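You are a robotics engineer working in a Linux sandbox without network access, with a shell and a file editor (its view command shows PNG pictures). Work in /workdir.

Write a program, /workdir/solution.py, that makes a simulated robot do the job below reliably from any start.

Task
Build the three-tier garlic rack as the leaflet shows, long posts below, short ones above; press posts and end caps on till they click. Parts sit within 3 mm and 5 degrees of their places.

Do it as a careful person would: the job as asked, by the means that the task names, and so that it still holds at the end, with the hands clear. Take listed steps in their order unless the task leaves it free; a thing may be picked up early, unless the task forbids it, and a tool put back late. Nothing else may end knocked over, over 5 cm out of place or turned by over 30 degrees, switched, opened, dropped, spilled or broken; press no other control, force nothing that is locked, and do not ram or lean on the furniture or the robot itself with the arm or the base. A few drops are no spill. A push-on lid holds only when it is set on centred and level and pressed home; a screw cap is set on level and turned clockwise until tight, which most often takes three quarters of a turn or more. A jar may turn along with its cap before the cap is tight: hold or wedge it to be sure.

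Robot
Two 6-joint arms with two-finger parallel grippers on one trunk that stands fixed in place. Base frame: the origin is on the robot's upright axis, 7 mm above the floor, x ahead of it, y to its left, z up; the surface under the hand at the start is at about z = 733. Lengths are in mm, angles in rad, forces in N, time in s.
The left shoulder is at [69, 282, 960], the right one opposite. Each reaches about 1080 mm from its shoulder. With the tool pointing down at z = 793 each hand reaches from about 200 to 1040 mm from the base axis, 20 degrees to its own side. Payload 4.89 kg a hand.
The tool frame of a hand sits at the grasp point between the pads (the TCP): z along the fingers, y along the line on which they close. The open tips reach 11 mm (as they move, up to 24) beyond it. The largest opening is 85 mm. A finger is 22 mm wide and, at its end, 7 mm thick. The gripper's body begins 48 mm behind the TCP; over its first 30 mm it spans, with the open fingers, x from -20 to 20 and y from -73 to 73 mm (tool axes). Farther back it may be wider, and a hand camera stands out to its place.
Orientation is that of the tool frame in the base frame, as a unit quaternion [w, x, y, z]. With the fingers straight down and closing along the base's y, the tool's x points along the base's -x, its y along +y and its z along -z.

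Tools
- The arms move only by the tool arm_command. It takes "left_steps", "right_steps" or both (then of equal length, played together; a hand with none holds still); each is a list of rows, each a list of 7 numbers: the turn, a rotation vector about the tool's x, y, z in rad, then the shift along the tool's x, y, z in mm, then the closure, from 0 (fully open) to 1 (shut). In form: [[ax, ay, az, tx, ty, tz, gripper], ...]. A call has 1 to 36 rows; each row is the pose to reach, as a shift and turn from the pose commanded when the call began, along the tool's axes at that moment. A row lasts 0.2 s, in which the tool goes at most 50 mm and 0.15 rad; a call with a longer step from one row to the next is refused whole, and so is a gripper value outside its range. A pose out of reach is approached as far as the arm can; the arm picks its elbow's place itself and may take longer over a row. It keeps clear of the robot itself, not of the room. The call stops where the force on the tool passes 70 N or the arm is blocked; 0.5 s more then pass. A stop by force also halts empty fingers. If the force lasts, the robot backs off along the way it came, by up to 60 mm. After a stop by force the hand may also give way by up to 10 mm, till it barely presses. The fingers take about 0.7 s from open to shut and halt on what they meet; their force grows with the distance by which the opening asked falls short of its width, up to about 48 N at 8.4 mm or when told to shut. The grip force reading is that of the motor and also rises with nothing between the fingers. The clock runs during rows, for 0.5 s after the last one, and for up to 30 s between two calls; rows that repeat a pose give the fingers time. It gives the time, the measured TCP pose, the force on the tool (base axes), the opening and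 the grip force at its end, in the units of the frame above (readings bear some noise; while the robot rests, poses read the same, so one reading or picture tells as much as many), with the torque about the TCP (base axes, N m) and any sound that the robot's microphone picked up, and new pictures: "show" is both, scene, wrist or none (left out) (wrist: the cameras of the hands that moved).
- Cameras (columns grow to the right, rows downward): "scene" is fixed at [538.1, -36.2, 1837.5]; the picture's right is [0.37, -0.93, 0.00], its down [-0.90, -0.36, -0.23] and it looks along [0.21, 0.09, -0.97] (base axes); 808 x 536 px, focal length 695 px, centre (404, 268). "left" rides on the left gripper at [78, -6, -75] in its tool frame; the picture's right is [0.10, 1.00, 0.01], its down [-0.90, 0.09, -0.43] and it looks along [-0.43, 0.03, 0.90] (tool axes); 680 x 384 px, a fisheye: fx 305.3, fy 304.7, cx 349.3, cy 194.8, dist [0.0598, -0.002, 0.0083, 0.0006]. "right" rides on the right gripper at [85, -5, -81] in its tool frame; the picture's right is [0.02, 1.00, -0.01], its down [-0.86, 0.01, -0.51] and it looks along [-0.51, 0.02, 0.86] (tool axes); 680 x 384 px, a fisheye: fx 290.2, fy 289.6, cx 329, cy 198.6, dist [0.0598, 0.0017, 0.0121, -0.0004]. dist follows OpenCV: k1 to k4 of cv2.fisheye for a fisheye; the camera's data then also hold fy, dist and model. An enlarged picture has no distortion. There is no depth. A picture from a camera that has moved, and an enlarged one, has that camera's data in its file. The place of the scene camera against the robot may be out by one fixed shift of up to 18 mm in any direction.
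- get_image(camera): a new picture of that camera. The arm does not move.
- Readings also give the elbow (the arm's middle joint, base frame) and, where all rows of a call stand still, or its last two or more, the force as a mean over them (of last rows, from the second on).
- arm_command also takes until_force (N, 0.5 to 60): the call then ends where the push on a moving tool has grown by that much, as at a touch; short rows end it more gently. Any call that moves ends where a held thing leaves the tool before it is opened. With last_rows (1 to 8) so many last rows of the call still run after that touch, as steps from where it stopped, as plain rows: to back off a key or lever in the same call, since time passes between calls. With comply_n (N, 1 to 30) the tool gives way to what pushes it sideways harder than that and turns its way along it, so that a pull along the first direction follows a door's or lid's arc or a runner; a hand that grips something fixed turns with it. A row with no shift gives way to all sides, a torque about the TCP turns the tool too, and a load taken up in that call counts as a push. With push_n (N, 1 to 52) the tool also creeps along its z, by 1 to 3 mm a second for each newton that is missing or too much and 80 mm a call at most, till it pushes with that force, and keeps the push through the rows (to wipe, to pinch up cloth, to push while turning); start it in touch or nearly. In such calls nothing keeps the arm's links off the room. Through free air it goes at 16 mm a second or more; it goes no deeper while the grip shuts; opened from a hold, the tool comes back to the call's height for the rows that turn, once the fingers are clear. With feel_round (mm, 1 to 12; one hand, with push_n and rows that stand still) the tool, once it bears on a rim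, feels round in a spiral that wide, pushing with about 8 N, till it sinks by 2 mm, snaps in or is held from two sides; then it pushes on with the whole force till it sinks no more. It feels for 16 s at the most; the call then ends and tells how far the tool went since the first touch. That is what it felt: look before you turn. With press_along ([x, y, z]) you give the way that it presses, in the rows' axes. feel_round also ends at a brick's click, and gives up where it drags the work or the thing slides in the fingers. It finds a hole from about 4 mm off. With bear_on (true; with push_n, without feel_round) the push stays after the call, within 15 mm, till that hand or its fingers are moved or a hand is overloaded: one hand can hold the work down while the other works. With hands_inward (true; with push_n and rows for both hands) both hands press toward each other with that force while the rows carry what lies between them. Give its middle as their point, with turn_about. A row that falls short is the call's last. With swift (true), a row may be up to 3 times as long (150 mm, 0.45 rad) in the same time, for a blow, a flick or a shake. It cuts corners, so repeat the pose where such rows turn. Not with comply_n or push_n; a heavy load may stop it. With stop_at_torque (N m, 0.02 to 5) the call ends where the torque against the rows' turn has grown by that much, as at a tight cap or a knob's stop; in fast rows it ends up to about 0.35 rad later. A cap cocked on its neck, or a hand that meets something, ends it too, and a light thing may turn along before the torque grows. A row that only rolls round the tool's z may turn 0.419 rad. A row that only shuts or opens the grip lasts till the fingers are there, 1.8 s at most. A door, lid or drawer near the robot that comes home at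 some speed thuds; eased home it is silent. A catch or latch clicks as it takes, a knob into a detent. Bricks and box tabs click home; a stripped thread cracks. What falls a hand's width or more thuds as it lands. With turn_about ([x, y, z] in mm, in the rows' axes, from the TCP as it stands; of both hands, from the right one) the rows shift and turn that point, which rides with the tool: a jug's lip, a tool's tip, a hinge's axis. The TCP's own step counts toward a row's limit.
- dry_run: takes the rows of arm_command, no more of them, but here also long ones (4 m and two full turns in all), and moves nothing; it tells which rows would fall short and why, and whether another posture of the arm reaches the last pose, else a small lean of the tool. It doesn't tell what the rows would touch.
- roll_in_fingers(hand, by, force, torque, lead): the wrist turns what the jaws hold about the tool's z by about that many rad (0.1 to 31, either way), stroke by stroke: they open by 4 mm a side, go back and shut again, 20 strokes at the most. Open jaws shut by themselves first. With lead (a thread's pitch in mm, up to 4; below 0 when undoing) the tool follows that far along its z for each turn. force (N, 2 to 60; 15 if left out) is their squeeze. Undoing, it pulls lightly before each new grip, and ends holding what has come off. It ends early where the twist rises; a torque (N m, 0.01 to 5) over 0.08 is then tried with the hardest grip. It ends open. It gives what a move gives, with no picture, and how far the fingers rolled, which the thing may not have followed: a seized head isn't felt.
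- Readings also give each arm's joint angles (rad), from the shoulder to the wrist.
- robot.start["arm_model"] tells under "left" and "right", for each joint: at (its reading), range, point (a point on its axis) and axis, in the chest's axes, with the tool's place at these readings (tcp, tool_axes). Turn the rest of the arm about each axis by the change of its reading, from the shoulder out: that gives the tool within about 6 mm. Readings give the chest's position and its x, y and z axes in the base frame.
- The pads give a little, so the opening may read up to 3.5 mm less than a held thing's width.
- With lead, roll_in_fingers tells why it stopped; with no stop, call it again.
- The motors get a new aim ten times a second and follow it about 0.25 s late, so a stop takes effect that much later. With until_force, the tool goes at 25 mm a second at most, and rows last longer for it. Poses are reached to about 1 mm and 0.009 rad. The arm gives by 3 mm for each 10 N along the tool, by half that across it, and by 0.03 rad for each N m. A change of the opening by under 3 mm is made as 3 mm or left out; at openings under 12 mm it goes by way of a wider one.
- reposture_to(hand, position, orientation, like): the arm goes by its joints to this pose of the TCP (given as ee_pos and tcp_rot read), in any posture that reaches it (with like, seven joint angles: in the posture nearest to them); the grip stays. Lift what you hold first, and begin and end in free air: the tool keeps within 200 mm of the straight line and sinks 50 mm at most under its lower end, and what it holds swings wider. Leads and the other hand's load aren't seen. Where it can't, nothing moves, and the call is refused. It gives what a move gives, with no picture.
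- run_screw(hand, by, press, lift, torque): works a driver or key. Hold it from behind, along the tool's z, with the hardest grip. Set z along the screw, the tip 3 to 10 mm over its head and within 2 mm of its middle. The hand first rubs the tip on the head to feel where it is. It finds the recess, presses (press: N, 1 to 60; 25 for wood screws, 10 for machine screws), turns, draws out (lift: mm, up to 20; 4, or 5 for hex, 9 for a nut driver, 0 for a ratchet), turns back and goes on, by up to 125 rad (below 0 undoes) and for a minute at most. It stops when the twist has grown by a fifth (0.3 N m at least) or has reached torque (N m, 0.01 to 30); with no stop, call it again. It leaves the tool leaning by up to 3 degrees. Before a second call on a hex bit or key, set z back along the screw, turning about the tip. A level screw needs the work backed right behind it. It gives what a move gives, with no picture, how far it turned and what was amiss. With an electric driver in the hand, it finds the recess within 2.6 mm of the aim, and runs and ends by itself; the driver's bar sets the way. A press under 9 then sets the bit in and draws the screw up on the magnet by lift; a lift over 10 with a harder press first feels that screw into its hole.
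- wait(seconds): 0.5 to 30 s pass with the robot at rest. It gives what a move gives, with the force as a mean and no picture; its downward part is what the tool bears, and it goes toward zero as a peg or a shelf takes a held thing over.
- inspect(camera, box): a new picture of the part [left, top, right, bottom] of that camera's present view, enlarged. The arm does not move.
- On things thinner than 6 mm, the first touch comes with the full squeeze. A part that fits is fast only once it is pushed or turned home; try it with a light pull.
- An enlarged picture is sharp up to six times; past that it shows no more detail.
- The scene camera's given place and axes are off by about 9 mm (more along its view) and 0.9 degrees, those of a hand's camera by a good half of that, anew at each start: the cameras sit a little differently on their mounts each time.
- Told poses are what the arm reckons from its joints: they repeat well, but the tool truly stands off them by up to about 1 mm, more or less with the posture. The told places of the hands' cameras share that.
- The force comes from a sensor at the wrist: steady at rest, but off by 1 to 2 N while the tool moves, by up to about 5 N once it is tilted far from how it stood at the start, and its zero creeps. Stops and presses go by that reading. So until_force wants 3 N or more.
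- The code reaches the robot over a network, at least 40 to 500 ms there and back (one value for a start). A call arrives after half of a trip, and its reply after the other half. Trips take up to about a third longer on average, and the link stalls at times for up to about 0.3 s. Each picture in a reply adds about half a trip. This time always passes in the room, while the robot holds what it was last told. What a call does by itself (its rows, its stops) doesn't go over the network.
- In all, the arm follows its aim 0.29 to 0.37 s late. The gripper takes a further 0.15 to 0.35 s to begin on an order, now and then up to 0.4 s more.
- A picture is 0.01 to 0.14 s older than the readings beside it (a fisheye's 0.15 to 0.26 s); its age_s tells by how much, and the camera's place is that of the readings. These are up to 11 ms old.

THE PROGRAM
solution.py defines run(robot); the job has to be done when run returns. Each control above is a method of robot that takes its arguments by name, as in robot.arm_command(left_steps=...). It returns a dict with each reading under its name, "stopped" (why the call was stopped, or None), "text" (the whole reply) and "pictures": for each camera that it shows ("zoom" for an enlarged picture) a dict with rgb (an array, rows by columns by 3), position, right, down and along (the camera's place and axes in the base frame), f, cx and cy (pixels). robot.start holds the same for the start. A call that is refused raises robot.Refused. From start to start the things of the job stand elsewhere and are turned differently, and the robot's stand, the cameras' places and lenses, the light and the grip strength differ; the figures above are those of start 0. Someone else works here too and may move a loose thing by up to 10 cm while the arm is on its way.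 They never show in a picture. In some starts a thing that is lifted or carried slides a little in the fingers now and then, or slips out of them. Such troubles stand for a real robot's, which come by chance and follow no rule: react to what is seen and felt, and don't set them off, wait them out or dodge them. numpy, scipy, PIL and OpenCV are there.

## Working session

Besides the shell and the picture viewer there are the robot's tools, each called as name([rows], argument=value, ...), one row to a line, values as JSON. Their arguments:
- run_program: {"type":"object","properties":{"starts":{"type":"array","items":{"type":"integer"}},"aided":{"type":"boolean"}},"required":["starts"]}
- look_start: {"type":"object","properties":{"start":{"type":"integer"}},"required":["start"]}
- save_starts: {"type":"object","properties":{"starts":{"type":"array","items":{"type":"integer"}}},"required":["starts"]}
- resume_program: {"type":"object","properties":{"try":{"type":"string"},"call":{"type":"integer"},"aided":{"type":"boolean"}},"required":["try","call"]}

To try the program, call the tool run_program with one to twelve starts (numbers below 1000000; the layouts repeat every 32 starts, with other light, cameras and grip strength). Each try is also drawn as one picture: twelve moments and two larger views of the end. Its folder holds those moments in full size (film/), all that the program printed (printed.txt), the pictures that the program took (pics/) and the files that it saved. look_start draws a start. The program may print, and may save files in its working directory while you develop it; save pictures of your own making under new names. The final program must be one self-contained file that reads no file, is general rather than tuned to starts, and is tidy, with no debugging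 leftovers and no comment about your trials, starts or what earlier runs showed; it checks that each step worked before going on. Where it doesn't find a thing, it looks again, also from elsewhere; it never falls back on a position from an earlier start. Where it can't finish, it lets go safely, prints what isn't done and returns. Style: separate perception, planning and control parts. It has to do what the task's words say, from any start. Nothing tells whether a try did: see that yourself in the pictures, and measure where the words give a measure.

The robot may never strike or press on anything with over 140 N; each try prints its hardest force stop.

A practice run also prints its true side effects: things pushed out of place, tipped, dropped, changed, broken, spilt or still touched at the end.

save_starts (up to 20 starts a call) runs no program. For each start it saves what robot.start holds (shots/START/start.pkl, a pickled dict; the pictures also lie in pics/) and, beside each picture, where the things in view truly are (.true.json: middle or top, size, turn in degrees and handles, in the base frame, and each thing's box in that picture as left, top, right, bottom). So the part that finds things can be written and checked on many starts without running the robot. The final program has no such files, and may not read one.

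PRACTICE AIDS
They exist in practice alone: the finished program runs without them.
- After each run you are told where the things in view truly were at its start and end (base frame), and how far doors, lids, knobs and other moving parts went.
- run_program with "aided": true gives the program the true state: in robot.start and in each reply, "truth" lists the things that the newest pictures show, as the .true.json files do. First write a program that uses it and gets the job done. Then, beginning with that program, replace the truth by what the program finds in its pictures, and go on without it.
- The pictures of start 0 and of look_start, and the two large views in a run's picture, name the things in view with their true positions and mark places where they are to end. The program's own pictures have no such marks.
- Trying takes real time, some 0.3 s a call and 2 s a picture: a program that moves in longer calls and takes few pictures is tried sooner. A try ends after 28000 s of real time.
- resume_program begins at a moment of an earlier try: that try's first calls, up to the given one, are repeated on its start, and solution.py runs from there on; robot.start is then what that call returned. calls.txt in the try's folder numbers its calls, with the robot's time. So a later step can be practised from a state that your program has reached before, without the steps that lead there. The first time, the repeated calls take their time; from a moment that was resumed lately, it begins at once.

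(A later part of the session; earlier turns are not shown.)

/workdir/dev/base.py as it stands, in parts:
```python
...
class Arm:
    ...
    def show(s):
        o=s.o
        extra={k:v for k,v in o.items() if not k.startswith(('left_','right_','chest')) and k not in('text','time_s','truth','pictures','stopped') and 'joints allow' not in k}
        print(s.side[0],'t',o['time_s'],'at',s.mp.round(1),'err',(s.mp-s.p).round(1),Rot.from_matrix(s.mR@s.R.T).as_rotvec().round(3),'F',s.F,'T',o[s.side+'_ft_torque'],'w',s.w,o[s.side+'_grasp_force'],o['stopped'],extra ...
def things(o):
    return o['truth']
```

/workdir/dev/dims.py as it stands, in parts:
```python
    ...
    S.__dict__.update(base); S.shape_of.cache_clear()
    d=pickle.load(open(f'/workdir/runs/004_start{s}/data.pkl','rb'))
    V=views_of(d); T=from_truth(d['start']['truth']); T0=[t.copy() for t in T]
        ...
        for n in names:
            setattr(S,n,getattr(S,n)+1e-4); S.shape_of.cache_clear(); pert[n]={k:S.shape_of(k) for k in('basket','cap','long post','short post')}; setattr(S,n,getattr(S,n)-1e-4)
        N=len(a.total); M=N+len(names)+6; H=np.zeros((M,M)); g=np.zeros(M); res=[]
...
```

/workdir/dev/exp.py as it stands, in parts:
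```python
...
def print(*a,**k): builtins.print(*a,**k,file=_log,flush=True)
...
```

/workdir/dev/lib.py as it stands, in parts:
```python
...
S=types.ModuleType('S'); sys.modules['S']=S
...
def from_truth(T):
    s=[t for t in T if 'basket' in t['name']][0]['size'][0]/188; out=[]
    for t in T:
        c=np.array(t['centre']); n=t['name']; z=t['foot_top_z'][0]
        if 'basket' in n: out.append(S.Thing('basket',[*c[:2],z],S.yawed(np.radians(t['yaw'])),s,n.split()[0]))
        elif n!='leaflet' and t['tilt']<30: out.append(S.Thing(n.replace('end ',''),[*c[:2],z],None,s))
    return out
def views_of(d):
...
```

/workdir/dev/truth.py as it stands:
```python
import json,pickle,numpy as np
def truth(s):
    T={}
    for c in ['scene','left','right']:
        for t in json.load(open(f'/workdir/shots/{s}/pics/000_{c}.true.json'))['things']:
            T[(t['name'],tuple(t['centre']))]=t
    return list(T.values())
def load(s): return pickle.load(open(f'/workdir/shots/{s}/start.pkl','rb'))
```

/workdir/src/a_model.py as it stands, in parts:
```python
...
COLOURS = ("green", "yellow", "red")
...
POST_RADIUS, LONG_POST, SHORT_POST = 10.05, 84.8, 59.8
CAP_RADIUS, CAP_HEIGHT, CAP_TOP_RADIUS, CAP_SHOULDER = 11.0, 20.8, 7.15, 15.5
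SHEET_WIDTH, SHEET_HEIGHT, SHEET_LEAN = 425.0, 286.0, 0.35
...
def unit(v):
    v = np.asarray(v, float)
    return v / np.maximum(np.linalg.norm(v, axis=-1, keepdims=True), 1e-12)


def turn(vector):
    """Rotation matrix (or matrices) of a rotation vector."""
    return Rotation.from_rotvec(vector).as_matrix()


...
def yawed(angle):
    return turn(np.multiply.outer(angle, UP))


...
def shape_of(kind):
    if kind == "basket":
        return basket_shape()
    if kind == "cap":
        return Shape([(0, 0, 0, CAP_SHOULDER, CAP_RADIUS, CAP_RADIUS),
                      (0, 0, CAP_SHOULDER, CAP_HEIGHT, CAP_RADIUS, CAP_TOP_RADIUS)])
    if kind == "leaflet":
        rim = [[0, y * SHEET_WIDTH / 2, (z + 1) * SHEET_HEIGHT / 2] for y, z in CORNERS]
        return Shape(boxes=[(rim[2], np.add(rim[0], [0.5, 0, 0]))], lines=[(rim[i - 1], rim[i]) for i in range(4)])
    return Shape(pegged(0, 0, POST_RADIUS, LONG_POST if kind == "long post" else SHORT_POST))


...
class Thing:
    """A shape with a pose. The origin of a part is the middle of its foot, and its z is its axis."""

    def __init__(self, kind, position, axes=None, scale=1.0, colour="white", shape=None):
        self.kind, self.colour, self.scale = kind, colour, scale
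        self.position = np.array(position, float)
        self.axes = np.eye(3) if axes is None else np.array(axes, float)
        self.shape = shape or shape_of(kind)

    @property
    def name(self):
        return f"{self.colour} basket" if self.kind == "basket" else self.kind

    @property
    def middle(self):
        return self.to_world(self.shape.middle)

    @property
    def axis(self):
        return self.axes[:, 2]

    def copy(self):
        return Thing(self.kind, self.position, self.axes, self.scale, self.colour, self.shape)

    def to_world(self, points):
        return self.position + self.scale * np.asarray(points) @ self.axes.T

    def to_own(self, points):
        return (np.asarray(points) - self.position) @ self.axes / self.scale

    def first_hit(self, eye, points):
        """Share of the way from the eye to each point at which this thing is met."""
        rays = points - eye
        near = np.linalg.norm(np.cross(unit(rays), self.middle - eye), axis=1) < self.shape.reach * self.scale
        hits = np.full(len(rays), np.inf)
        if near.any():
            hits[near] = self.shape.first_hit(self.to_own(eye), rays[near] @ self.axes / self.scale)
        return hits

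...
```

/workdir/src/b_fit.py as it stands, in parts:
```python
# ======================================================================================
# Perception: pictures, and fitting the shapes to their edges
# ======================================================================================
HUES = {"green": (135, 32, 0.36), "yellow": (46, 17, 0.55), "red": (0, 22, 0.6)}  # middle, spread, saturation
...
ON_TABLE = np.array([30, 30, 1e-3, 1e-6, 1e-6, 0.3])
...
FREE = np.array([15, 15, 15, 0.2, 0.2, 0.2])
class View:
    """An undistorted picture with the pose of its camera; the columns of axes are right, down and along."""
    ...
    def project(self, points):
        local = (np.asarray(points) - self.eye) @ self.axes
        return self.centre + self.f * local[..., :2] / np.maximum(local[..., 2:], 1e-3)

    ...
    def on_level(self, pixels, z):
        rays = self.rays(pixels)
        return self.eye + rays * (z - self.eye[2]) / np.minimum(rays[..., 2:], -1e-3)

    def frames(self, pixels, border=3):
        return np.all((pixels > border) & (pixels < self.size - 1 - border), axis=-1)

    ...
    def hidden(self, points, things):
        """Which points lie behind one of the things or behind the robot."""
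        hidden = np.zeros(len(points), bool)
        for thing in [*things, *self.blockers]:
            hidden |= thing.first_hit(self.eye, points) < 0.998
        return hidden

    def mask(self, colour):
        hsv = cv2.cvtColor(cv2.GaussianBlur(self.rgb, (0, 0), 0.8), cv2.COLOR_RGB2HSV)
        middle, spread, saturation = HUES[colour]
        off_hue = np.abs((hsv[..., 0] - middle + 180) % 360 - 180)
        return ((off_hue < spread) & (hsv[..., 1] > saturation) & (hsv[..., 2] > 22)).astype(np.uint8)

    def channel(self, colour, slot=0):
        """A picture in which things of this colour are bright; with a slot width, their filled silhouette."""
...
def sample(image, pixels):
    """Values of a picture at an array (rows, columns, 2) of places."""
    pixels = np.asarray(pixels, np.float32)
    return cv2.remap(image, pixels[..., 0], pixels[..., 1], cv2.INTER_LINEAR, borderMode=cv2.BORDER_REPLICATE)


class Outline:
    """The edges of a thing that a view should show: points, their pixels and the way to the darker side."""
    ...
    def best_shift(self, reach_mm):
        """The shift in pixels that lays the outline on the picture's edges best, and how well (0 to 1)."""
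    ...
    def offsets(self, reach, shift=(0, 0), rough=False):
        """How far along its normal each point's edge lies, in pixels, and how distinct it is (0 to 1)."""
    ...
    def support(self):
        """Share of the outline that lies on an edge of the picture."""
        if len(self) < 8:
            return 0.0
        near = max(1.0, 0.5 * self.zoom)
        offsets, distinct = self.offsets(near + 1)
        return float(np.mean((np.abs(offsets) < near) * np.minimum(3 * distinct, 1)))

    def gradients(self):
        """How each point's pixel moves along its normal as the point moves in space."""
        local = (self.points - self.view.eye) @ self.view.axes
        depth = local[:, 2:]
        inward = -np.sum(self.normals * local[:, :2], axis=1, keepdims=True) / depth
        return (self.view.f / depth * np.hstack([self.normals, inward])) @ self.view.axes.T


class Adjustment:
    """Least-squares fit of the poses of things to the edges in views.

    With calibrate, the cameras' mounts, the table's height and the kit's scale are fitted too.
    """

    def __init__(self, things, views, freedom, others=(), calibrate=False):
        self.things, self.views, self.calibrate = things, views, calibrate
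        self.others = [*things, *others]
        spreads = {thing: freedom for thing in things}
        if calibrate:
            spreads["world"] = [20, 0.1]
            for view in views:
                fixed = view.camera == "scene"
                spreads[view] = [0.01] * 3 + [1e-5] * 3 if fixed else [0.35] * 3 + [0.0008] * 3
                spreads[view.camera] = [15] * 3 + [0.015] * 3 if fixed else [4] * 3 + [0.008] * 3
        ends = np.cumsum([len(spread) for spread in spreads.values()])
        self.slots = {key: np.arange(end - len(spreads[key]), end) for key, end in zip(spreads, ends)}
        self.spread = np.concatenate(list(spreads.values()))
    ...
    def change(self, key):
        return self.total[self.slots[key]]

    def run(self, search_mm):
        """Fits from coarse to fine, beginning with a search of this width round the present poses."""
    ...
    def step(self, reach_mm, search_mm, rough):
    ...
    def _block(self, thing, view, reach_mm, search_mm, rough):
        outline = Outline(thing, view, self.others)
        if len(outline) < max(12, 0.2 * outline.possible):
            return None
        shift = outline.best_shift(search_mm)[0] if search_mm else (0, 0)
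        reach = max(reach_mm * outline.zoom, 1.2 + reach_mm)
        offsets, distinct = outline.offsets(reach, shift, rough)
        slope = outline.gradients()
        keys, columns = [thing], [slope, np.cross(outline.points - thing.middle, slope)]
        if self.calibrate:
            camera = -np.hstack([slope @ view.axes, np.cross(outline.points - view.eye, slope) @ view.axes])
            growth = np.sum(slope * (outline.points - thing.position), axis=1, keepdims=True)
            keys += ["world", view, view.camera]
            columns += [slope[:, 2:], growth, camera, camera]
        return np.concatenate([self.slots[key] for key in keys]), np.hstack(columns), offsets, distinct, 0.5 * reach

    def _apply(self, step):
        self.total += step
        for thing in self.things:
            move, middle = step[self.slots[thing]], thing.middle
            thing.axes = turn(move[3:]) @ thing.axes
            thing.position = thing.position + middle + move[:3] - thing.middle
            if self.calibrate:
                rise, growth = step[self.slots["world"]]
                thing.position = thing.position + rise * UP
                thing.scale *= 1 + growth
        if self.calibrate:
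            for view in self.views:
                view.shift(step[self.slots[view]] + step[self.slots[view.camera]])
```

```bash
cd /workdir; python3 - <<'E'
s=open('src/b_fit.py').read()
# rigid groups in Adjustment
s=s.replace('''    With calibrate, the cameras' mounts, the table's height and the kit's scale are fitted too.
    """

    def __init__(self, things, views, freedom, others=(), calibrate=False):
        self.things, self.views, self.calibrate = things, views, calibrate
        self.others = [*things, *others]
        spreads = {thing: freedom for thing in things}
''','''    With rigid, the things move as one with the first of them. With calibrate, the cameras' mounts,
    the table's height and the kit's scale are fitted too.
    """

    def __init__(self, things, views, freedom, others=(), rigid=False, calibrate=False):
        self.things, self.views, self.calibrate = things, views, calibrate
        self.others = [*things, *(other for other in others if other not in things)]
        self.leader = {thing: things[0] if rigid else thing for thing in things}
        spreads = {leader: freedom for leader in self.leader.values()}
''')
s=s.replace('''        keys, columns = [thing], [slope, np.cross(outline.points - thing.middle, slope)]
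''','''        leader = self.leader[thing]
        keys, columns = [leader], [slope, np.cross(outline.points - leader.middle, slope)]
''')
s=s.replace('''        for thing in self.things:
            move, middle = step[self.slots[thing]], thing.middle
            thing.axes = turn(move[3:]) @ thing.axes
            thing.position = thing.position + middle + move[:3] - thing.middle
''','''        pivots = {thing: leader.middle for thing, leader in self.leader.items()}
        for thing, pivot in pivots.items():
            move = step[self.slots[self.leader[thing]]]
            thing.axes = turn(move[3:]) @ thing.axes
            thing.position = pivot + move[:3] + turn(move[3:]) @ (thing.position - pivot)
''')
s+='''def support(thing, views, others=()):
    """Share of a thing's visible outline that the views bear out, and how many whole outlines they show."""
    outlines = [Outline(thing, view, others) for view in views]
    shown = np.array([len(outline) / outline.possible * (len(outline) >= 8) for outline in outlines])
    return shown @ [outline.support() for outline in outlines] / max(shown.sum(), 1e-6), shown.sum()


'''
open('src/b_fit.py','w').write(s)
s=open('src/a_model.py').read()
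s+='''class Balls:
    """A body made of balls, as which the robot's links hide things and stand in the way."""

    def __init__(self, centres, radii):
        self.centres, self.radii = centres, radii
        self.middle = centres.mean(0)
        self.reach = np.max(np.linalg.norm(centres - self.middle, axis=1) + radii)

    def first_hit(self, eye, points):
        length = np.linalg.norm(points - eye, axis=1, keepdims=True)
        along = (points - eye) / length @ (self.centres - eye).T
        met = (np.sum((self.centres - eye) ** 2, axis=1) - along ** 2 < self.radii ** 2) & (along > 0)
        return np.where(met, along / length, np.inf).min(1)

    def distance(self, points):
        return (np.linalg.norm(points[:, None] - self.centres, axis=2) - self.radii).min(1)


'''
s=s.replace('''    def copy(self):
        return Thing(''','''    @property
    def reach(self):
        return self.scale * self.shape.reach

    @property
    def radius(self):
        return self.scale * self.shape.cones[0, 4]

    @property
    def body_height(self):
        """Height of the cylinder that the fingers can hold and that the next part sits on."""
        return self.scale * self.shape.cones[0, 3]

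    def copy(self):
        return Thing(''').replace("< self.shape.reach * self.scale","< self.reach")
open('src/a_model.py','w').write(s)
E
cat > src/c_find.py <<'E'
# ======================================================================================
# Perception: finding baskets, posts, caps and the leaflet
# ======================================================================================

WORK_AREA = np.array([[450.0, -800.0], [1250.0, 800.0]])


def level_grid(area, z, step):
    """Points (rows, columns, 3) that cover a level rectangle."""
    x, y = np.meshgrid(*(np.arange(low, high, step) for low, high in np.transpose(area)), indexing="ij")
    return np.dstack([x, y, np.full(x.shape, z)])


def peaks_of(scores, least, spacing, most):
    """Indices of the highest local peaks of a map."""
    scores, found = scores.copy(), []
    while len(found) < most and scores.max() > least:
        row, column = np.unravel_index(np.argmax(scores), scores.shape)
        found.append((row, column))
        cv2.circle(scores, (int(column), int(row)), spacing, -1, -1)
    return found


def slide_to_edges(thing, view, reach_mm, others=()):
    """Slides a thing along its level to where its outline matches the view best; returns how well."""
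    outline = Outline(thing, view, others)
    if len(outline) < 12:
        return 0.0
    shift, score = outline.best_shift(reach_mm)
    thing.position += view.on_level(view.project(thing.middle) + shift, thing.middle[2]) - thing.middle
    return score * min(1.0, 2 * len(outline) / outline.possible)


def basket_guesses(view, colour, z, scales, others=()):
    """Rough poses of an upright basket at height z, the likeliest first."""
    grid = level_grid(WORK_AREA, z + 20, 6)
    pixels = view.project(grid)
    seen = sample(view.mask(colour).astype(np.float32), pixels) * view.frames(pixels)
    scores = cv2.GaussianBlur(seen, (0, 0), 7) - 1.3 * cv2.GaussianBlur(seen, (0, 0), 22)
    guesses = []
    for peak in peaks_of(scores, 0.1, 25, 3):
        tries = [Thing("basket", [*grid[peak][:2], z], yawed(yaw), scale, colour)
                 for yaw in np.radians(np.arange(0, 180, 7.5)) for scale in scales]
        matches = [slide_to_edges(basket, view, 40, others) for basket in tries]
        guesses.append((max(matches) + scores[peak], tries[np.argmax(matches)]))
    return [basket for _, basket in sorted(guesses, key=lambda guess: -guess[0])]


def first_baskets(view, z):
    """The baskets in one view while the kit's scale is still unknown."""
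    found, scales = {}, (0.93, 1.0, 1.07)
    for colour in COLOURS:
        for basket in basket_guesses(view, colour, z, scales):
            adjustment = Adjustment([basket], [view], ON_TABLE + [30, 30, 80, 0, 0, 0]).run(8)
            if support(basket, [view])[0] > 0.55 and abs(adjustment.change(basket)[2]) < 150:
                share = (view.eye[2] - z) / (view.eye[2] - basket.position[2])
                basket.position = view.eye + share * (basket.position - view.eye)
                basket.scale *= share
                found[colour], scales = basket, (basket.scale,)
                break
    return found


def find_basket(views, colour, heights, scale, others):
    """A basket that stands, level or nearly so, at one of the heights."""
    best, best_support = None, 0.6
    for z in heights:
        for view in views:
            for guess in basket_guesses(view, colour, z, (scale,), others)[:1]:
                for freedom, bonus in ((ON_TABLE, 0.1), (FREE, 0.0)):
                    basket = guess.copy()
                    Adjustment([basket], views, freedom, others).run(15).run(4)
                    borne, shown = support(basket, views, others)
                    if borne + bonus > best_support and shown > 0.6:
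                        best, best_support = basket, borne + bonus
                    if best_support > 0.92:
                        return best
    return best


def table_brightness(view):
    """Brightness of each pixel against that of the table round it."""
    light, peak = view.channel("white"), view.rgb.max(2)
    grey = (light > 0.8 * peak) & (light > 40)
    middle = np.zeros_like(grey)
    middle[grey.shape[0] // 6:-grey.shape[0] // 4, grey.shape[1] // 6:-grey.shape[1] // 6] = True
    level = np.median(light[grey & middle]) if (grey & middle).any() else 100.0
    table = (grey & (light > 0.72 * level) & (light < 1.25 * level)).astype(np.float32)
    small = [cv2.GaussianBlur(cv2.resize(image, None, fx=0.125, fy=0.125, interpolation=cv2.INTER_AREA), (0, 0), 4)
             for image in (light * table, table)]
    return light / cv2.resize((small[0] + 0.02 * level) / (small[1] + 0.02), tuple(map(int, view.size)))


def white_map(views, whites, grid, others):
    """For each point of the grid, how well the views agree that it is white (0 to 1)."""
    pixels = [view.project(grid) for view in views]
    valid = np.array([view.frames(places) for view, places in zip(views, pixels)])
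    votes = np.array([sample(white, places) for white, places in zip(whites, pixels)]) * valid
    likely = votes.sum(0) > 0.9
    for view, sees in zip(views, valid):
        sees[likely] &= ~view.hidden(grid[likely], others)
    return (likely * (votes * valid).sum(0) / np.maximum(valid.sum(0), 2)).astype(np.float32)


def lying_part(kind, middle, heading, ground, scale):
    """A post or cap on its side, its top toward the heading."""
    part = Thing(kind, [0, 0, 0], yawed(heading) @ turn([0, np.pi / 2, 0]), scale)
    part.position = np.array([*middle[:2], ground + part.radius]) - part.middle
    return part


def low_part_guesses(agreement, grid, peak, ground, scale, kinds):
    """Caps in any posture and lying posts that could make the low white blob at the peak."""
    _, labels = cv2.connectedComponents((agreement > 0.75 * agreement[peak]).astype(np.uint8))
    blob = grid[labels == labels[peak]]
    blob = blob[np.linalg.norm(blob - grid[peak], axis=1) < 90]
    way = np.linalg.svd(blob - blob.mean(0), full_matrices=False)[2][0]
    along = (blob - blob.mean(0)) @ way
    if np.ptp(along) > 32:
        middle, heading = blob.mean(0) + way * (along.max() + along.min()) / 2, np.arctan2(way[1], way[0])
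        return [lying_part(kind, middle, heading + flip, ground, scale)
                for kind in kinds if kind != "cap" for flip in (0, np.pi)]
    if "cap" not in kinds:
        return []
    x, y = grid[peak][:2]
    return [Thing("cap", [x, y, ground], scale=scale),
            Thing("cap", [x, y, ground + CAP_HEIGHT * scale], turn([np.pi, 0, 0]), scale),
            *(lying_part("cap", grid[peak], heading, ground, scale) for heading in np.radians(np.arange(0, 360, 30)))]


def part_guesses(views, whites, area, ground, scale, kinds, others):
    """Groups of rival guesses, one group for each spot where the views agree on a white top."""
    for kind, height in (("long post", LONG_POST), ("short post", SHORT_POST), (None, CAP_HEIGHT - 3)):
        if kind and kind not in kinds:
            continue
        grid = level_grid(area, ground + height * scale, 2.5)
        agreement = cv2.GaussianBlur(white_map(views, whites, grid, others), (0, 0), 1.4)
        for peak in peaks_of(agreement, 0.5, 7, 30):
            if any(other.distance(grid[peak][None])[0] < 5 for other in others):
                continue
            if kind:
                yield [Thing(kind, [*grid[peak][:2], ground], scale=scale)]
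            else:
                yield low_part_guesses(agreement, grid, peak, ground, scale, kinds)


def find_parts(views, ground, scale, kinds, others, area=WORK_AREA):
    """Posts and caps of the given kinds on a level, each with the support that the views give it."""
    whites = [np.clip((table_brightness(view) - 1.15) / 0.25, 0, 1).astype(np.float32) for view in views]
    others, found = list(others), []
    for rivals in part_guesses(views, whites, area, ground, scale, kinds, others):
        best, best_support = None, 0.5
        for part in rivals:
            Adjustment([part], views, ON_TABLE, others).run(3)
            borne, shown = support(part, views, others)
            if borne > best_support and shown > 1.2:
                best, best_support = part, borne
            if best_support > 0.75 and best.axis[2] > 0.9:
                break
        if best:
            others.append(best)
            found.append((best, best_support))
    return found


def sheet_guesses(view, z):
    """Leaflets whose lower edge is a long straight border of a bright patch."""
    paper = cv2.morphologyEx((table_brightness(view) > 1.22).astype(np.uint8), cv2.MORPH_CLOSE, np.ones((5, 5)))
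    for contour in cv2.findContours(paper, cv2.RETR_EXTERNAL, cv2.CHAIN_APPROX_NONE)[0]:
        if cv2.contourArea(contour) < 3000:
            continue
        corners = view.on_level(cv2.approxPolyDP(contour, 4, True)[:, 0], z)
        for a, b in zip(corners, np.roll(corners, -1, axis=0)):
            way = unit(b - a)
            if 170 < np.linalg.norm(b - a) < 1.2 * SHEET_WIDTH:
                axes = yawed(np.arctan2(way[0], -way[1])) @ turn([0, SHEET_LEAN, 0])
                for foot in (a + way * SHEET_WIDTH / 2, b - way * SHEET_WIDTH / 2):
                    if (view.eye - foot) @ axes[:, 0] < 0:
                        yield Thing("leaflet", foot, axes)


def panel_colours(view, sheet, row, column):
    """For each colour, its share of a panel of the leaflet and how far down the panel it lies."""
    across, down = np.meshgrid(np.linspace(0.05, 0.95, 50), np.linspace(0.03, 0.97, 60))
    points = np.dstack([0 * across, (0.48 - 0.24 * (column + across)) * SHEET_WIDTH,
                        (0.885 - 0.425 * (row + down)) * SHEET_HEIGHT])
    pixels = view.project(sheet.to_world(points))
    panel = sample(view.rgb, pixels)
    hsv = cv2.cvtColor(np.float32(panel / np.percentile(panel, 85, axis=(0, 1))), cv2.COLOR_RGB2HSV)
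    result = {}
    for colour, (middle, spread, _) in HUES.items():
        inked = (np.abs((hsv[..., 0] - middle + 180) % 360 - 180) < spread) & (hsv[..., 1] > 0.3) & view.frames(pixels)
        result[colour] = inked.mean(), np.median(down[inked]) if inked.any() else 0.0
    return result


def read_leaflet(view, z, others):
    """The leaflet and the baskets' colours from the bottom up, or None.

    The order is that of the drawing of the finished rack; the view from above has to agree with it.
    """
    best, best_support = None, 0.35
    for sheet in sheet_guesses(view, z):
        Adjustment([sheet], [view], ON_TABLE, others).run(12)
        finished, from_above = panel_colours(view, sheet, 1, 2), panel_colours(view, sheet, 1, 3)
        order = sorted(COLOURS, key=lambda colour: -finished[colour][1])
        legible = all(finished[colour][0] > 0.025 for colour in COLOURS)
        agreed = from_above[order[2]][0] > 0.12 + 2 * sum(from_above[colour][0] for colour in order[:2])
        if legible and agreed:
            outline = Outline(sheet, view, others)
            match = outline.best_shift(15)[1] if len(outline) > 20 else 0.0
            if match > best_support:
                best, best_support = (sheet, order), match
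    return best


E
cat > dev/tf.py <<'E'
from lib import *
from truth import *
import os
ims=[]
for s in sorted(int(x) for x in os.listdir('/workdir/shots')):
    d=load(s); T=from_truth(truth(s)); v=S.View('scene',d['pictures']['scene'],np.zeros(6))
    t0=time.time(); B=S.first_baskets(v,740.); t1=time.time()
    r=S.read_leaflet(v,740.,list(B.values()))
    o=[]
    for t in T[:3]:
        b=B.get(t.colour)
        o.append('%s %3.0f %.0f %.2f %.2f'%(t.colour[0],np.linalg.norm((b.position-t.position)[:2]),np.degrees(np.arcsin(abs(b.axes[:,0]@t.axes[:,1]))),b.scale/t.scale,S.support(b,[v])[0]) if b else t.colour+' MISSING')
    print(s,'%.1f %.1f'%(t1-t0,time.time()-t1),' | '.join(o),r and (''.join(c[0] for c in r[1]),round(S.support(r[0],[v])[0],2).item()))
    if r:
        a,b=np.meshgrid(np.linspace(.55,-.55,200),np.linspace(1.05,-.05,135))
        im=np.clip(S.sample(v.rgb,v.project(r[0].to_world(np.dstack([0*a,a*S.SHEET_WIDTH,b*S.SHEET_HEIGHT]))))[:,:,::-1],0,255).astype(np.uint8).copy()
        cv2.putText(im,f"{s} {''.join(c[0] for c in r[1])}",(110,15),0,.5,(255,0,0),2); ims.append(im)
while len(ims)%8: ims.append(ims[0]*0)
cv2.imwrite('t.jpg',np.vstack([np.hstack(ims[i:i+8]) for i in range(0,len(ims),8)]))
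E
cd dev; python3 tf.py
```

```text
0 1.9 0.1 g   9 1 0.98 0.97 | y  11 0 0.98 0.93 | r   6 0 0.98 0.81 ('gyr', 0.77)
1 1.1 0.2 g  45 0 1.02 1.00 | red MISSING | y  39 1 1.02 1.00 ('gry', 0.44)
2 1.4 0.1 g   2 1 0.99 0.98 | y   3 0 0.99 0.96 | r   7 1 0.99 0.92 ('gyr', 0.72)
3 1.2 0.1 g  26 0 0.99 1.00 | y  26 0 0.98 0.85 | r  27 0 0.99 0.59 ('gyr', 0.75)
4 1.3 0.1 g  19 0 1.00 1.00 | r  21 0 0.99 1.00 | y  20 0 1.00 0.89 ('gry', 0.73)
5 1.3 0.1 g  36 1 1.02 0.99 | y  33 1 1.01 0.79 | r  48 1 1.02 1.00 ('gyr', 0.76)
6 2.2 0.1 g  25 0 0.99 0.93 | r  31 1 0.98 1.00 | y  22 1 0.99 0.97 ('gry', 0.61)
7 1.8 0.1 g  37 0 0.99 0.98 | r  37 0 1.00 1.00 | y  45 0 0.98 1.00 ('gry', 0.7)
8 2.3 0.1 g   7 1 0.99 0.99 | r   5 1 0.99 1.00 | y  10 1 0.99 0.98 ('gry', 0.58)
9 1.3 0.1 g  25 0 1.01 1.00 | r  23 0 1.01 1.00 | y  27 0 1.00 0.68 ('gry', 0.7)
10 1.9 0.1 g  21 0 0.99 0.90 | r  24 0 0.99 0.72 | y  20 0 0.99 1.00 ('gry', 0.62)
11 1.3 0.1 g   6 0 0.99 1.00 | r   5 0 0.99 0.99 | y  10 0 0.99 0.98 ('gry', 0.69)
12 2.0 0.1 g  16 0 0.98 1.00 | y  14 0 0.99 1.00 | r  21 0 0.98 0.96 ('gyr', 0.45)
13 1.8 0.1 g  20 0 1.00 0.98 | r  23 0 1.01 1.00 | y  20 0 1.00 0.98 ('gry', 0.58)
14 1.4 0.1 g  32 1 0.98 0.98 | y  35 0 0.97 1.00 | r  29 1 0.99 1.00 ('gyr', 0.45)
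15 1.3 0.1 g  42 0 0.99 0.99 | y  42 0 0.99 0.60 | r  41 0 0.98 0.93 ('gyr', 0.72)
16 1.5 0.1 g  12 0 0.98 0.98 | r  13 0 0.98 0.99 | y  13 1 0.98 1.00 ('gry', 0.49)
17 1.5 0.1 g  19 1 1.00 0.98 | r  21 1 1.00 0.98 | y  17 1 1.00 0.98 ('gry', 0.72)
18 1.3 0.1 g   8 0 0.99 0.97 | y   5 0 0.99 1.00 | r  10 0 0.99 0.82 ('gyr', 0.54)
19 1.1 0.1 g  29 0 1.01 1.00 | r  32 0 1.01 0.97 | y  30 1 1.00 0.77 ('gry', 0.77)
20 1.3 0.1 g  14 0 1.00 1.00 | y  13 0 1.00 1.00 | r  13 0 1.00 0.99 ('gyr', 0.54)
21 2.0 0.1 g  30 0 0.99 1.00 | y  29 0 0.99 1.00 | r  31 0 0.99 0.99 ('gyr', 0.72)
22 1.3 0.1 g  31 1 0.99 0.97 | r  28 0 1.00 0.96 | y  41 0 0.98 1.00 ('gry', 0.79)
23 1.5 0.1 g  14 1 0.98 0.99 | r  21 1 0.98 0.89 | y   9 1 0.98 0.99 ('gry', 0.75)
24 1.2 0.1 g  19 0 0.98 0.97 | y  25 1 0.98 1.00 | r  12 1 0.99 1.00 ('gyr', 0.59)
25 1.8 0.1 g  28 0 0.99 0.96 | r  28 1 1.00 0.97 | y  33 1 0.99 0.72 ('gry', 0.76)
26 2.0 0.1 g  28 0 1.01 0.99 | r  32 0 1.01 1.00 | y  25 0 1.00 0.87 ('gry', 0.61)
27 1.6 0.1 g  25 0 0.98 0.97 | y  20 0 0.98 0.96 | r  31 0 0.98 1.00 ('gyr', 0.69)
28 1.8 0.1 g  34 1 0.99 0.99 | r  37 0 0.99 1.00 | y  34 0 0.99 1.00 ('gry', 0.52)
29 1.1 0.1 g  17 0 0.98 1.00 | y  10 0 0.98 0.95 | r  19 0 0.99 0.93 ('gyr', 0.52)
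30 1.0 0.1 g  18 1 0.99 1.00 | y  21 1 1.00 0.97 | r  16 1 0.99 0.98 ('gyr', 0.71)
31 1.3 0.1 g  16 1 1.00 0.93 | r  16 0 0.99 0.78 | y  18 1 1.00 1.00 ('gry', 0.39)
33 1.1 0.2 g  32 0 1.00 0.94 | red MISSING | y  29 0 1.01 0.99 ('gry', 0.41)
34 0.9 0.1 g  27 0 0.99 0.96 | y  29 1 0.99 1.00 | red MISSING ('gyr', 0.68)
35 1.6 0.1 g  27 0 0.98 0.97 | y  29 0 0.98 0.99 | r  20 1 0.98 1.00 ('gyr', 0.56)
43 1.3 0.1 g  23 1 1.00 0.94 | r  29 1 1.00 1.00 | y  18 1 0.99 1.00 ('gry', 0.7)
44 1.9 0.1 g   8 0 0.97 0.99 | y   7 0 0.97 0.80 | r  13 1 0.97 1.00 ('gyr', 0.79)
45 1.3 0.1 g  43 0 0.97 0.97 | r  34 1 0.98 1.00 | y  46 1 0.97 0.65 ('gry', 0.33)
48 1.8 0.1 g  27 0 0.99 1.00 | r  26 0 0.99 1.00 | y  31 0 0.98 0.98 ('gry', 0.74)
50 1.2 0.1 g  27 0 0.99 1.00 | y  30 0 0.99 1.00 | r  28 1 1.00 0.80 ('gyr', 0.58)
58 1.0 0.1 g  21 0 1.00 0.96 | r  22 0 1.00 0.99 | y  25 0 1.00 0.68 ('gry', 0.73)
59 1.1 0.1 g  17 1 0.98 0.94 | y  12 1 0.98 0.95 | r  25 1 0.98 1.00 ('gyr', 0.7)
61 2.3 0.1 g  15 0 0.98 0.99 | yellow MISSING | r  15 0 0.98 1.00 ('gyr', 0.68)
62 1.1 0.1 g  22 1 1.00 0.99 | y  22 0 1.00 0.80 | r  22 0 1.00 1.00 ('gyr', 0.81)
76 1.5 0.1 g  12 0 1.00 1.00 | y  14 0 1.01 0.76 | r  12 1 1.00 0.92 ('gyr', 0.71)
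108 2.1 0.2 g  21 0 0.99 0.92 | y  19 0 0.99 1.00 | red MISSING ('gyr', 0.38)
1001 1.4 0.1 g  23 1 1.00 0.99 | r  23 0 1.00 1.00 | y  25 1 0.99 0.85 ('gry', 0.77)
2002 1.6 0.1 g  18 0 1.01 0.99 | y  15 0 1.01 0.86 | r  20 0 1.01 0.93 ('gyr', 0.72)
3003 1.0 0.1 g  17 1 0.99 1.00 | y  15 2 0.99 1.00 | r  23 1 0.99 1.00 ('gyr', 0.81)
4004 1.1 0.1 g  22 0 0.99 0.92 | r  23 1 0.99 0.98 | y  22 0 1.00 1.00 ('gry', 0.55)
5005 1.0 0.1 g  25 0 1.00 0.97 | r  25 1 1.00 1.00 | y  25 0 1.00 0.93 ('gry', 0.65)
6006 1.7 0.1 g  17 1 0.98 1.00 | r  20 1 0.98 1.00 | y  15 0 0.98 0.98 ('gry', 0.74)
```

View /workdir/dev/t.jpg

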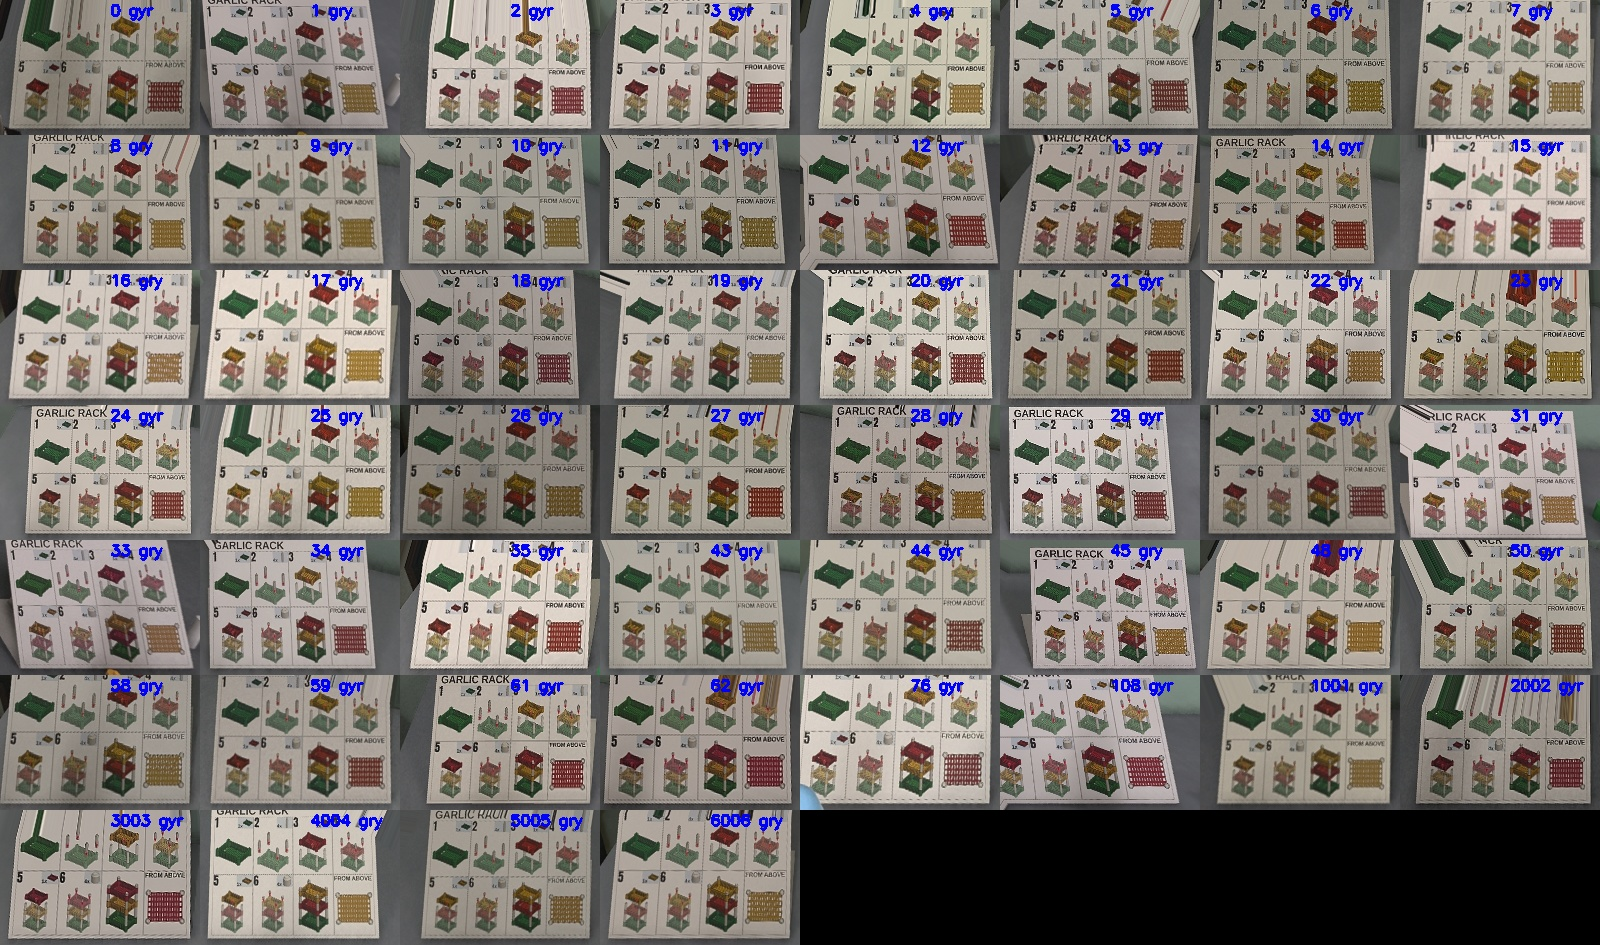

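```bash
cd /workdir/dev; cat > tp.py <<'E'
from lib import *
for s in (0,5,28):
  d=pickle.load(open(f'/workdir/runs/004_start{s}/data.pkl','rb'))
  for idx in ([0,2,4,6,10,12,14],[0,2,3,4,6,7,10,11,12,14,15],range(18)):
    V=views_of(d); V=[V[i] for i in idx]; TT=d['start']['truth']; t0=time.time()
    B=list(S.first_baskets(V[0],740.).values())
    a=S.Adjustment(B,V,S.ON_TABLE,calibrate=True).run(55).run(5); t1=time.time()
    r=S.read_leaflet(V[0],B[0].position[2],B)
    P=S.find_parts(V,B[0].position[2],B[0].scale,['long post','short post','cap'],B+[r[0]])
    print(s,len(V),'%.1f %.1f'%(t1-t0,time.time()-t1),[round(b.scale*188,1).item() for b in B],TT[0]['size'],B[0].position,TT[0]['centre'],TT[0]['foot_top_z'],a.change('left')[:3],a.change('right')[:3])
    o=[]
    for p,q in P:
        t=min(TT,key=lambda t:np.linalg.norm(p.middle-t['centre'])); o.append('%s%s %.1f %.2f'%(p.kind[0],'' if p.kind in t['name'] else '!!',np.linalg.norm(p.middle-t['centre']),q))
    print('   ',len(P),' | '.join(o))
  sh=r[0]; S.Adjustment([sh],V,S.FREE,B).run(6); print(sh.position,np.arccos(sh.axis[2]),S.support(sh,V,B))
  res={}
  for v in V:
    o=S.Outline(sh,v,B)
    if len(o)<10: continue
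    off,w=o.offsets(14*o.zoom); L=sh.to_own(o.points); G=o.gradients()@sh.axes
    for l,g,x,ww in zip(L,G,off,w):
        if ww>.9: k=('y+' if l[1]>0 else 'y-') if abs(abs(l[1])-S.SHEET_WIDTH/2)<.01 else ('top' if l[2]>10 else 'bot'); res.setdefault(k,[]).append(x/g[1 if 'y' in k else 2])
  print({k:(len(x),np.median(x).round(1).item()) for k,x in res.items()})
E
python3 tp.py
```

```text
0 7 3.2 11.4 [178.3, 178.3, 177.8] [180.0, 136.0, 50.0] [832.901 -46.355 734.302] [833.0, -47.0, 758.0] [733.0, 782.0] [-1.969 -5.047 -6.689] [ 0.351  0.183 -2.39 ]
    12 l 1.7 0.78 | l 2.3 0.79 | l 1.4 0.87 | l 1.3 0.86 | l!! 13.2 0.54 | s 1.4 0.86 | s 2.4 0.81 | s 1.5 0.80 | c 1.4 0.69 | c 1.8 0.68 | c 1.2 0.72 | c 1.5 0.66
0 11 3.9 22.1 [178.4, 178.4, 177.9] [180.0, 136.0, 50.0] [832.909 -46.436 734.253] [833.0, -47.0, 758.0] [733.0, 782.0] [-1.924 -5.304 -6.804] [ 0.49   0.38  -2.748]
    12 l 1.6 0.80 | l 1.3 0.89 | l 2.1 0.77 | l 1.3 0.84 | l!! 13.3 0.51 | s 1.3 0.87 | s 1.5 0.84 | s 1.5 0.84 | c 1.1 0.74 | c 1.7 0.71 | c 1.3 0.72 | c 1.4 0.72
0 18 5.8 31.7 [178.8, 178.8, 178.3] [180.0, 136.0, 50.0] [832.957 -46.5   734.184] [833.0, -47.0, 758.0] [733.0, 782.0] [-1.99  -5.468 -7.54 ] [ 0.594  0.146 -3.491]
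    12 l 1.8 0.79 | l 1.4 0.76 | l 1.3 0.82 | l 1.3 0.86 | s 1.4 0.87 | s 1.4 0.78 | s 1.6 0.84 | s 1.9 0.80 | c 1.1 0.79 | c 1.1 0.75 | c 1.3 0.73 | c 1.4 0.73
[936.174 315.446 739.295] 0.5239270217068135 (np.float64(0.9573459731176566), np.float64(1.5629629629629629))
{'y+': (36, -0.0), 'y-': (138, 0.1), 'bot': (248, 0.1)}
5 7 2.6 10.6 [189.7, 188.1, 191.4] [190.0, 144.0, 53.0] [837.266 -14.856 744.369] [837.0, -14.0, 771.0] [745.0, 798.0] [-2.574  4.184  4.935] [-4.816 -5.7   -4.166]
    13 l 1.2 0.94 | l 1.0 0.95 | l 0.9 0.93 | l 1.1 0.93 | l!! 12.2 0.75 | l 1.2 0.94 | s 1.3 0.93 | s 1.3 0.96 | s 1.0 0.94 | c 1.4 0.79 | c 1.2 0.78 | c 1.6 0.80 | c 1.5 0.82
5 11 3.4 19.9 [189.3, 187.7, 190.9] [190.0, 144.0, 53.0] [837.004 -14.745 745.205] [837.0, -14.0, 771.0] [745.0, 798.0] [-3.117  4.354  4.58 ] [-4.979 -5.013 -4.235]
    16 l 1.0 0.96 | l 0.4 0.95 | l 0.2 0.94 | l 0.4 0.94 | l!! 13.0 0.67 | l 0.4 0.96 | l 1.0 0.96 | s 1.6 0.95 | s 0.5 0.95 | s 1.3 0.97 | s!! 12.7 0.92 | c 1.3 0.81 | c 0.6 0.79 | c 0.9 0.84 | c 1.1 0.85 | l!! 319.9 0.57
5 18 4.9 30.3 [189.6, 188.0, 191.2] [190.0, 144.0, 53.0] [836.999 -14.722 745.037] [837.0, -14.0, 771.0] [745.0, 798.0] [-3.228  4.454  4.095] [-5.265 -5.005 -4.651]
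    13 l 0.6 0.95 | l 0.7 0.95 | l 0.4 0.92 | l 0.7 0.92 | l!! 12.8 0.63 | s 1.3 0.94 | s 0.4 0.94 | s 1.1 0.96 | c 0.9 0.87 | c 0.5 0.83 | c 1.1 0.87 | c 1.0 0.85 | s 309.0 0.55
[987.617 294.188 775.507] 0.5180299872728047 (np.float64(0.5839706181423433), np.float64(1.488888888888889))
{'y+': (53, 0.0), 'top': (35, -6.1), 'y-': (62, -0.0), 'bot': (239, -5.9)}
28 7 3.4 15.3 [196.3, 195.6, 196.6] [197.0, 150.0, 55.0] [850.964  -7.536 733.734] [851.0, -7.0, 760.0] [733.0, 787.0] [-2.357  1.408  6.485] [-2.524 -4.349 -2.168]
    13 l 1.2 0.91 | l 1.2 0.93 | l 1.4 0.87 | l 1.3 0.80 | l!! 14.2 0.66 | l!! 14.2 0.61 | l!! 14.2 0.69 | s 1.1 0.86 | s 1.3 0.97 | c 0.8 0.82 | c 0.9 0.76 | c 0.6 0.72 | c 0.6 0.75
28 11 4.5 22.6 [196.3, 195.6, 196.6] [197.0, 150.0, 55.0] [851.113  -7.556 733.393] [851.0, -7.0, 760.0] [733.0, 787.0] [-2.255  1.137  6.749] [-2.426 -4.76  -1.826]
    14 l 0.9 0.92 | l 1.1 0.85 | l 0.8 0.93 | l 1.0 0.83 | l 1.1 0.83 | s 1.0 0.94 | s 1.2 0.93 | s 0.8 0.86 | s!! 12.2 0.83 | s 1.1 0.97 | c 0.7 0.82 | c 0.7 0.78 | c 0.3 0.73 | c 0.4 0.77
28 18 5.8 31.3 [196.7, 196.1, 197.0] [197.0, 150.0, 55.0] [851.176  -7.55  733.046] [851.0, -7.0, 760.0] [733.0, 787.0] [-2.246  0.873  6.316] [-2.568 -4.878 -2.334]
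    13 l 0.6 0.81 | l 0.6 0.91 | l 0.7 0.86 | l 0.6 0.85 | s 0.6 0.95 | s 0.8 0.82 | s 0.7 0.87 | s!! 12.5 0.74 | s 0.7 0.92 | c 0.5 0.82 | c 0.4 0.77 | c 0.1 0.79 | c 0.4 0.80
[1121.47   195.037  737.947] 0.46735003079618714 (np.float64(0.855442182547381), np.float64(2.177777777777778))
{'top': (20, -0.1), 'y-': (116, 0.1), 'bot': (374, 0.1), 'y+': (1, 21.7)}
```

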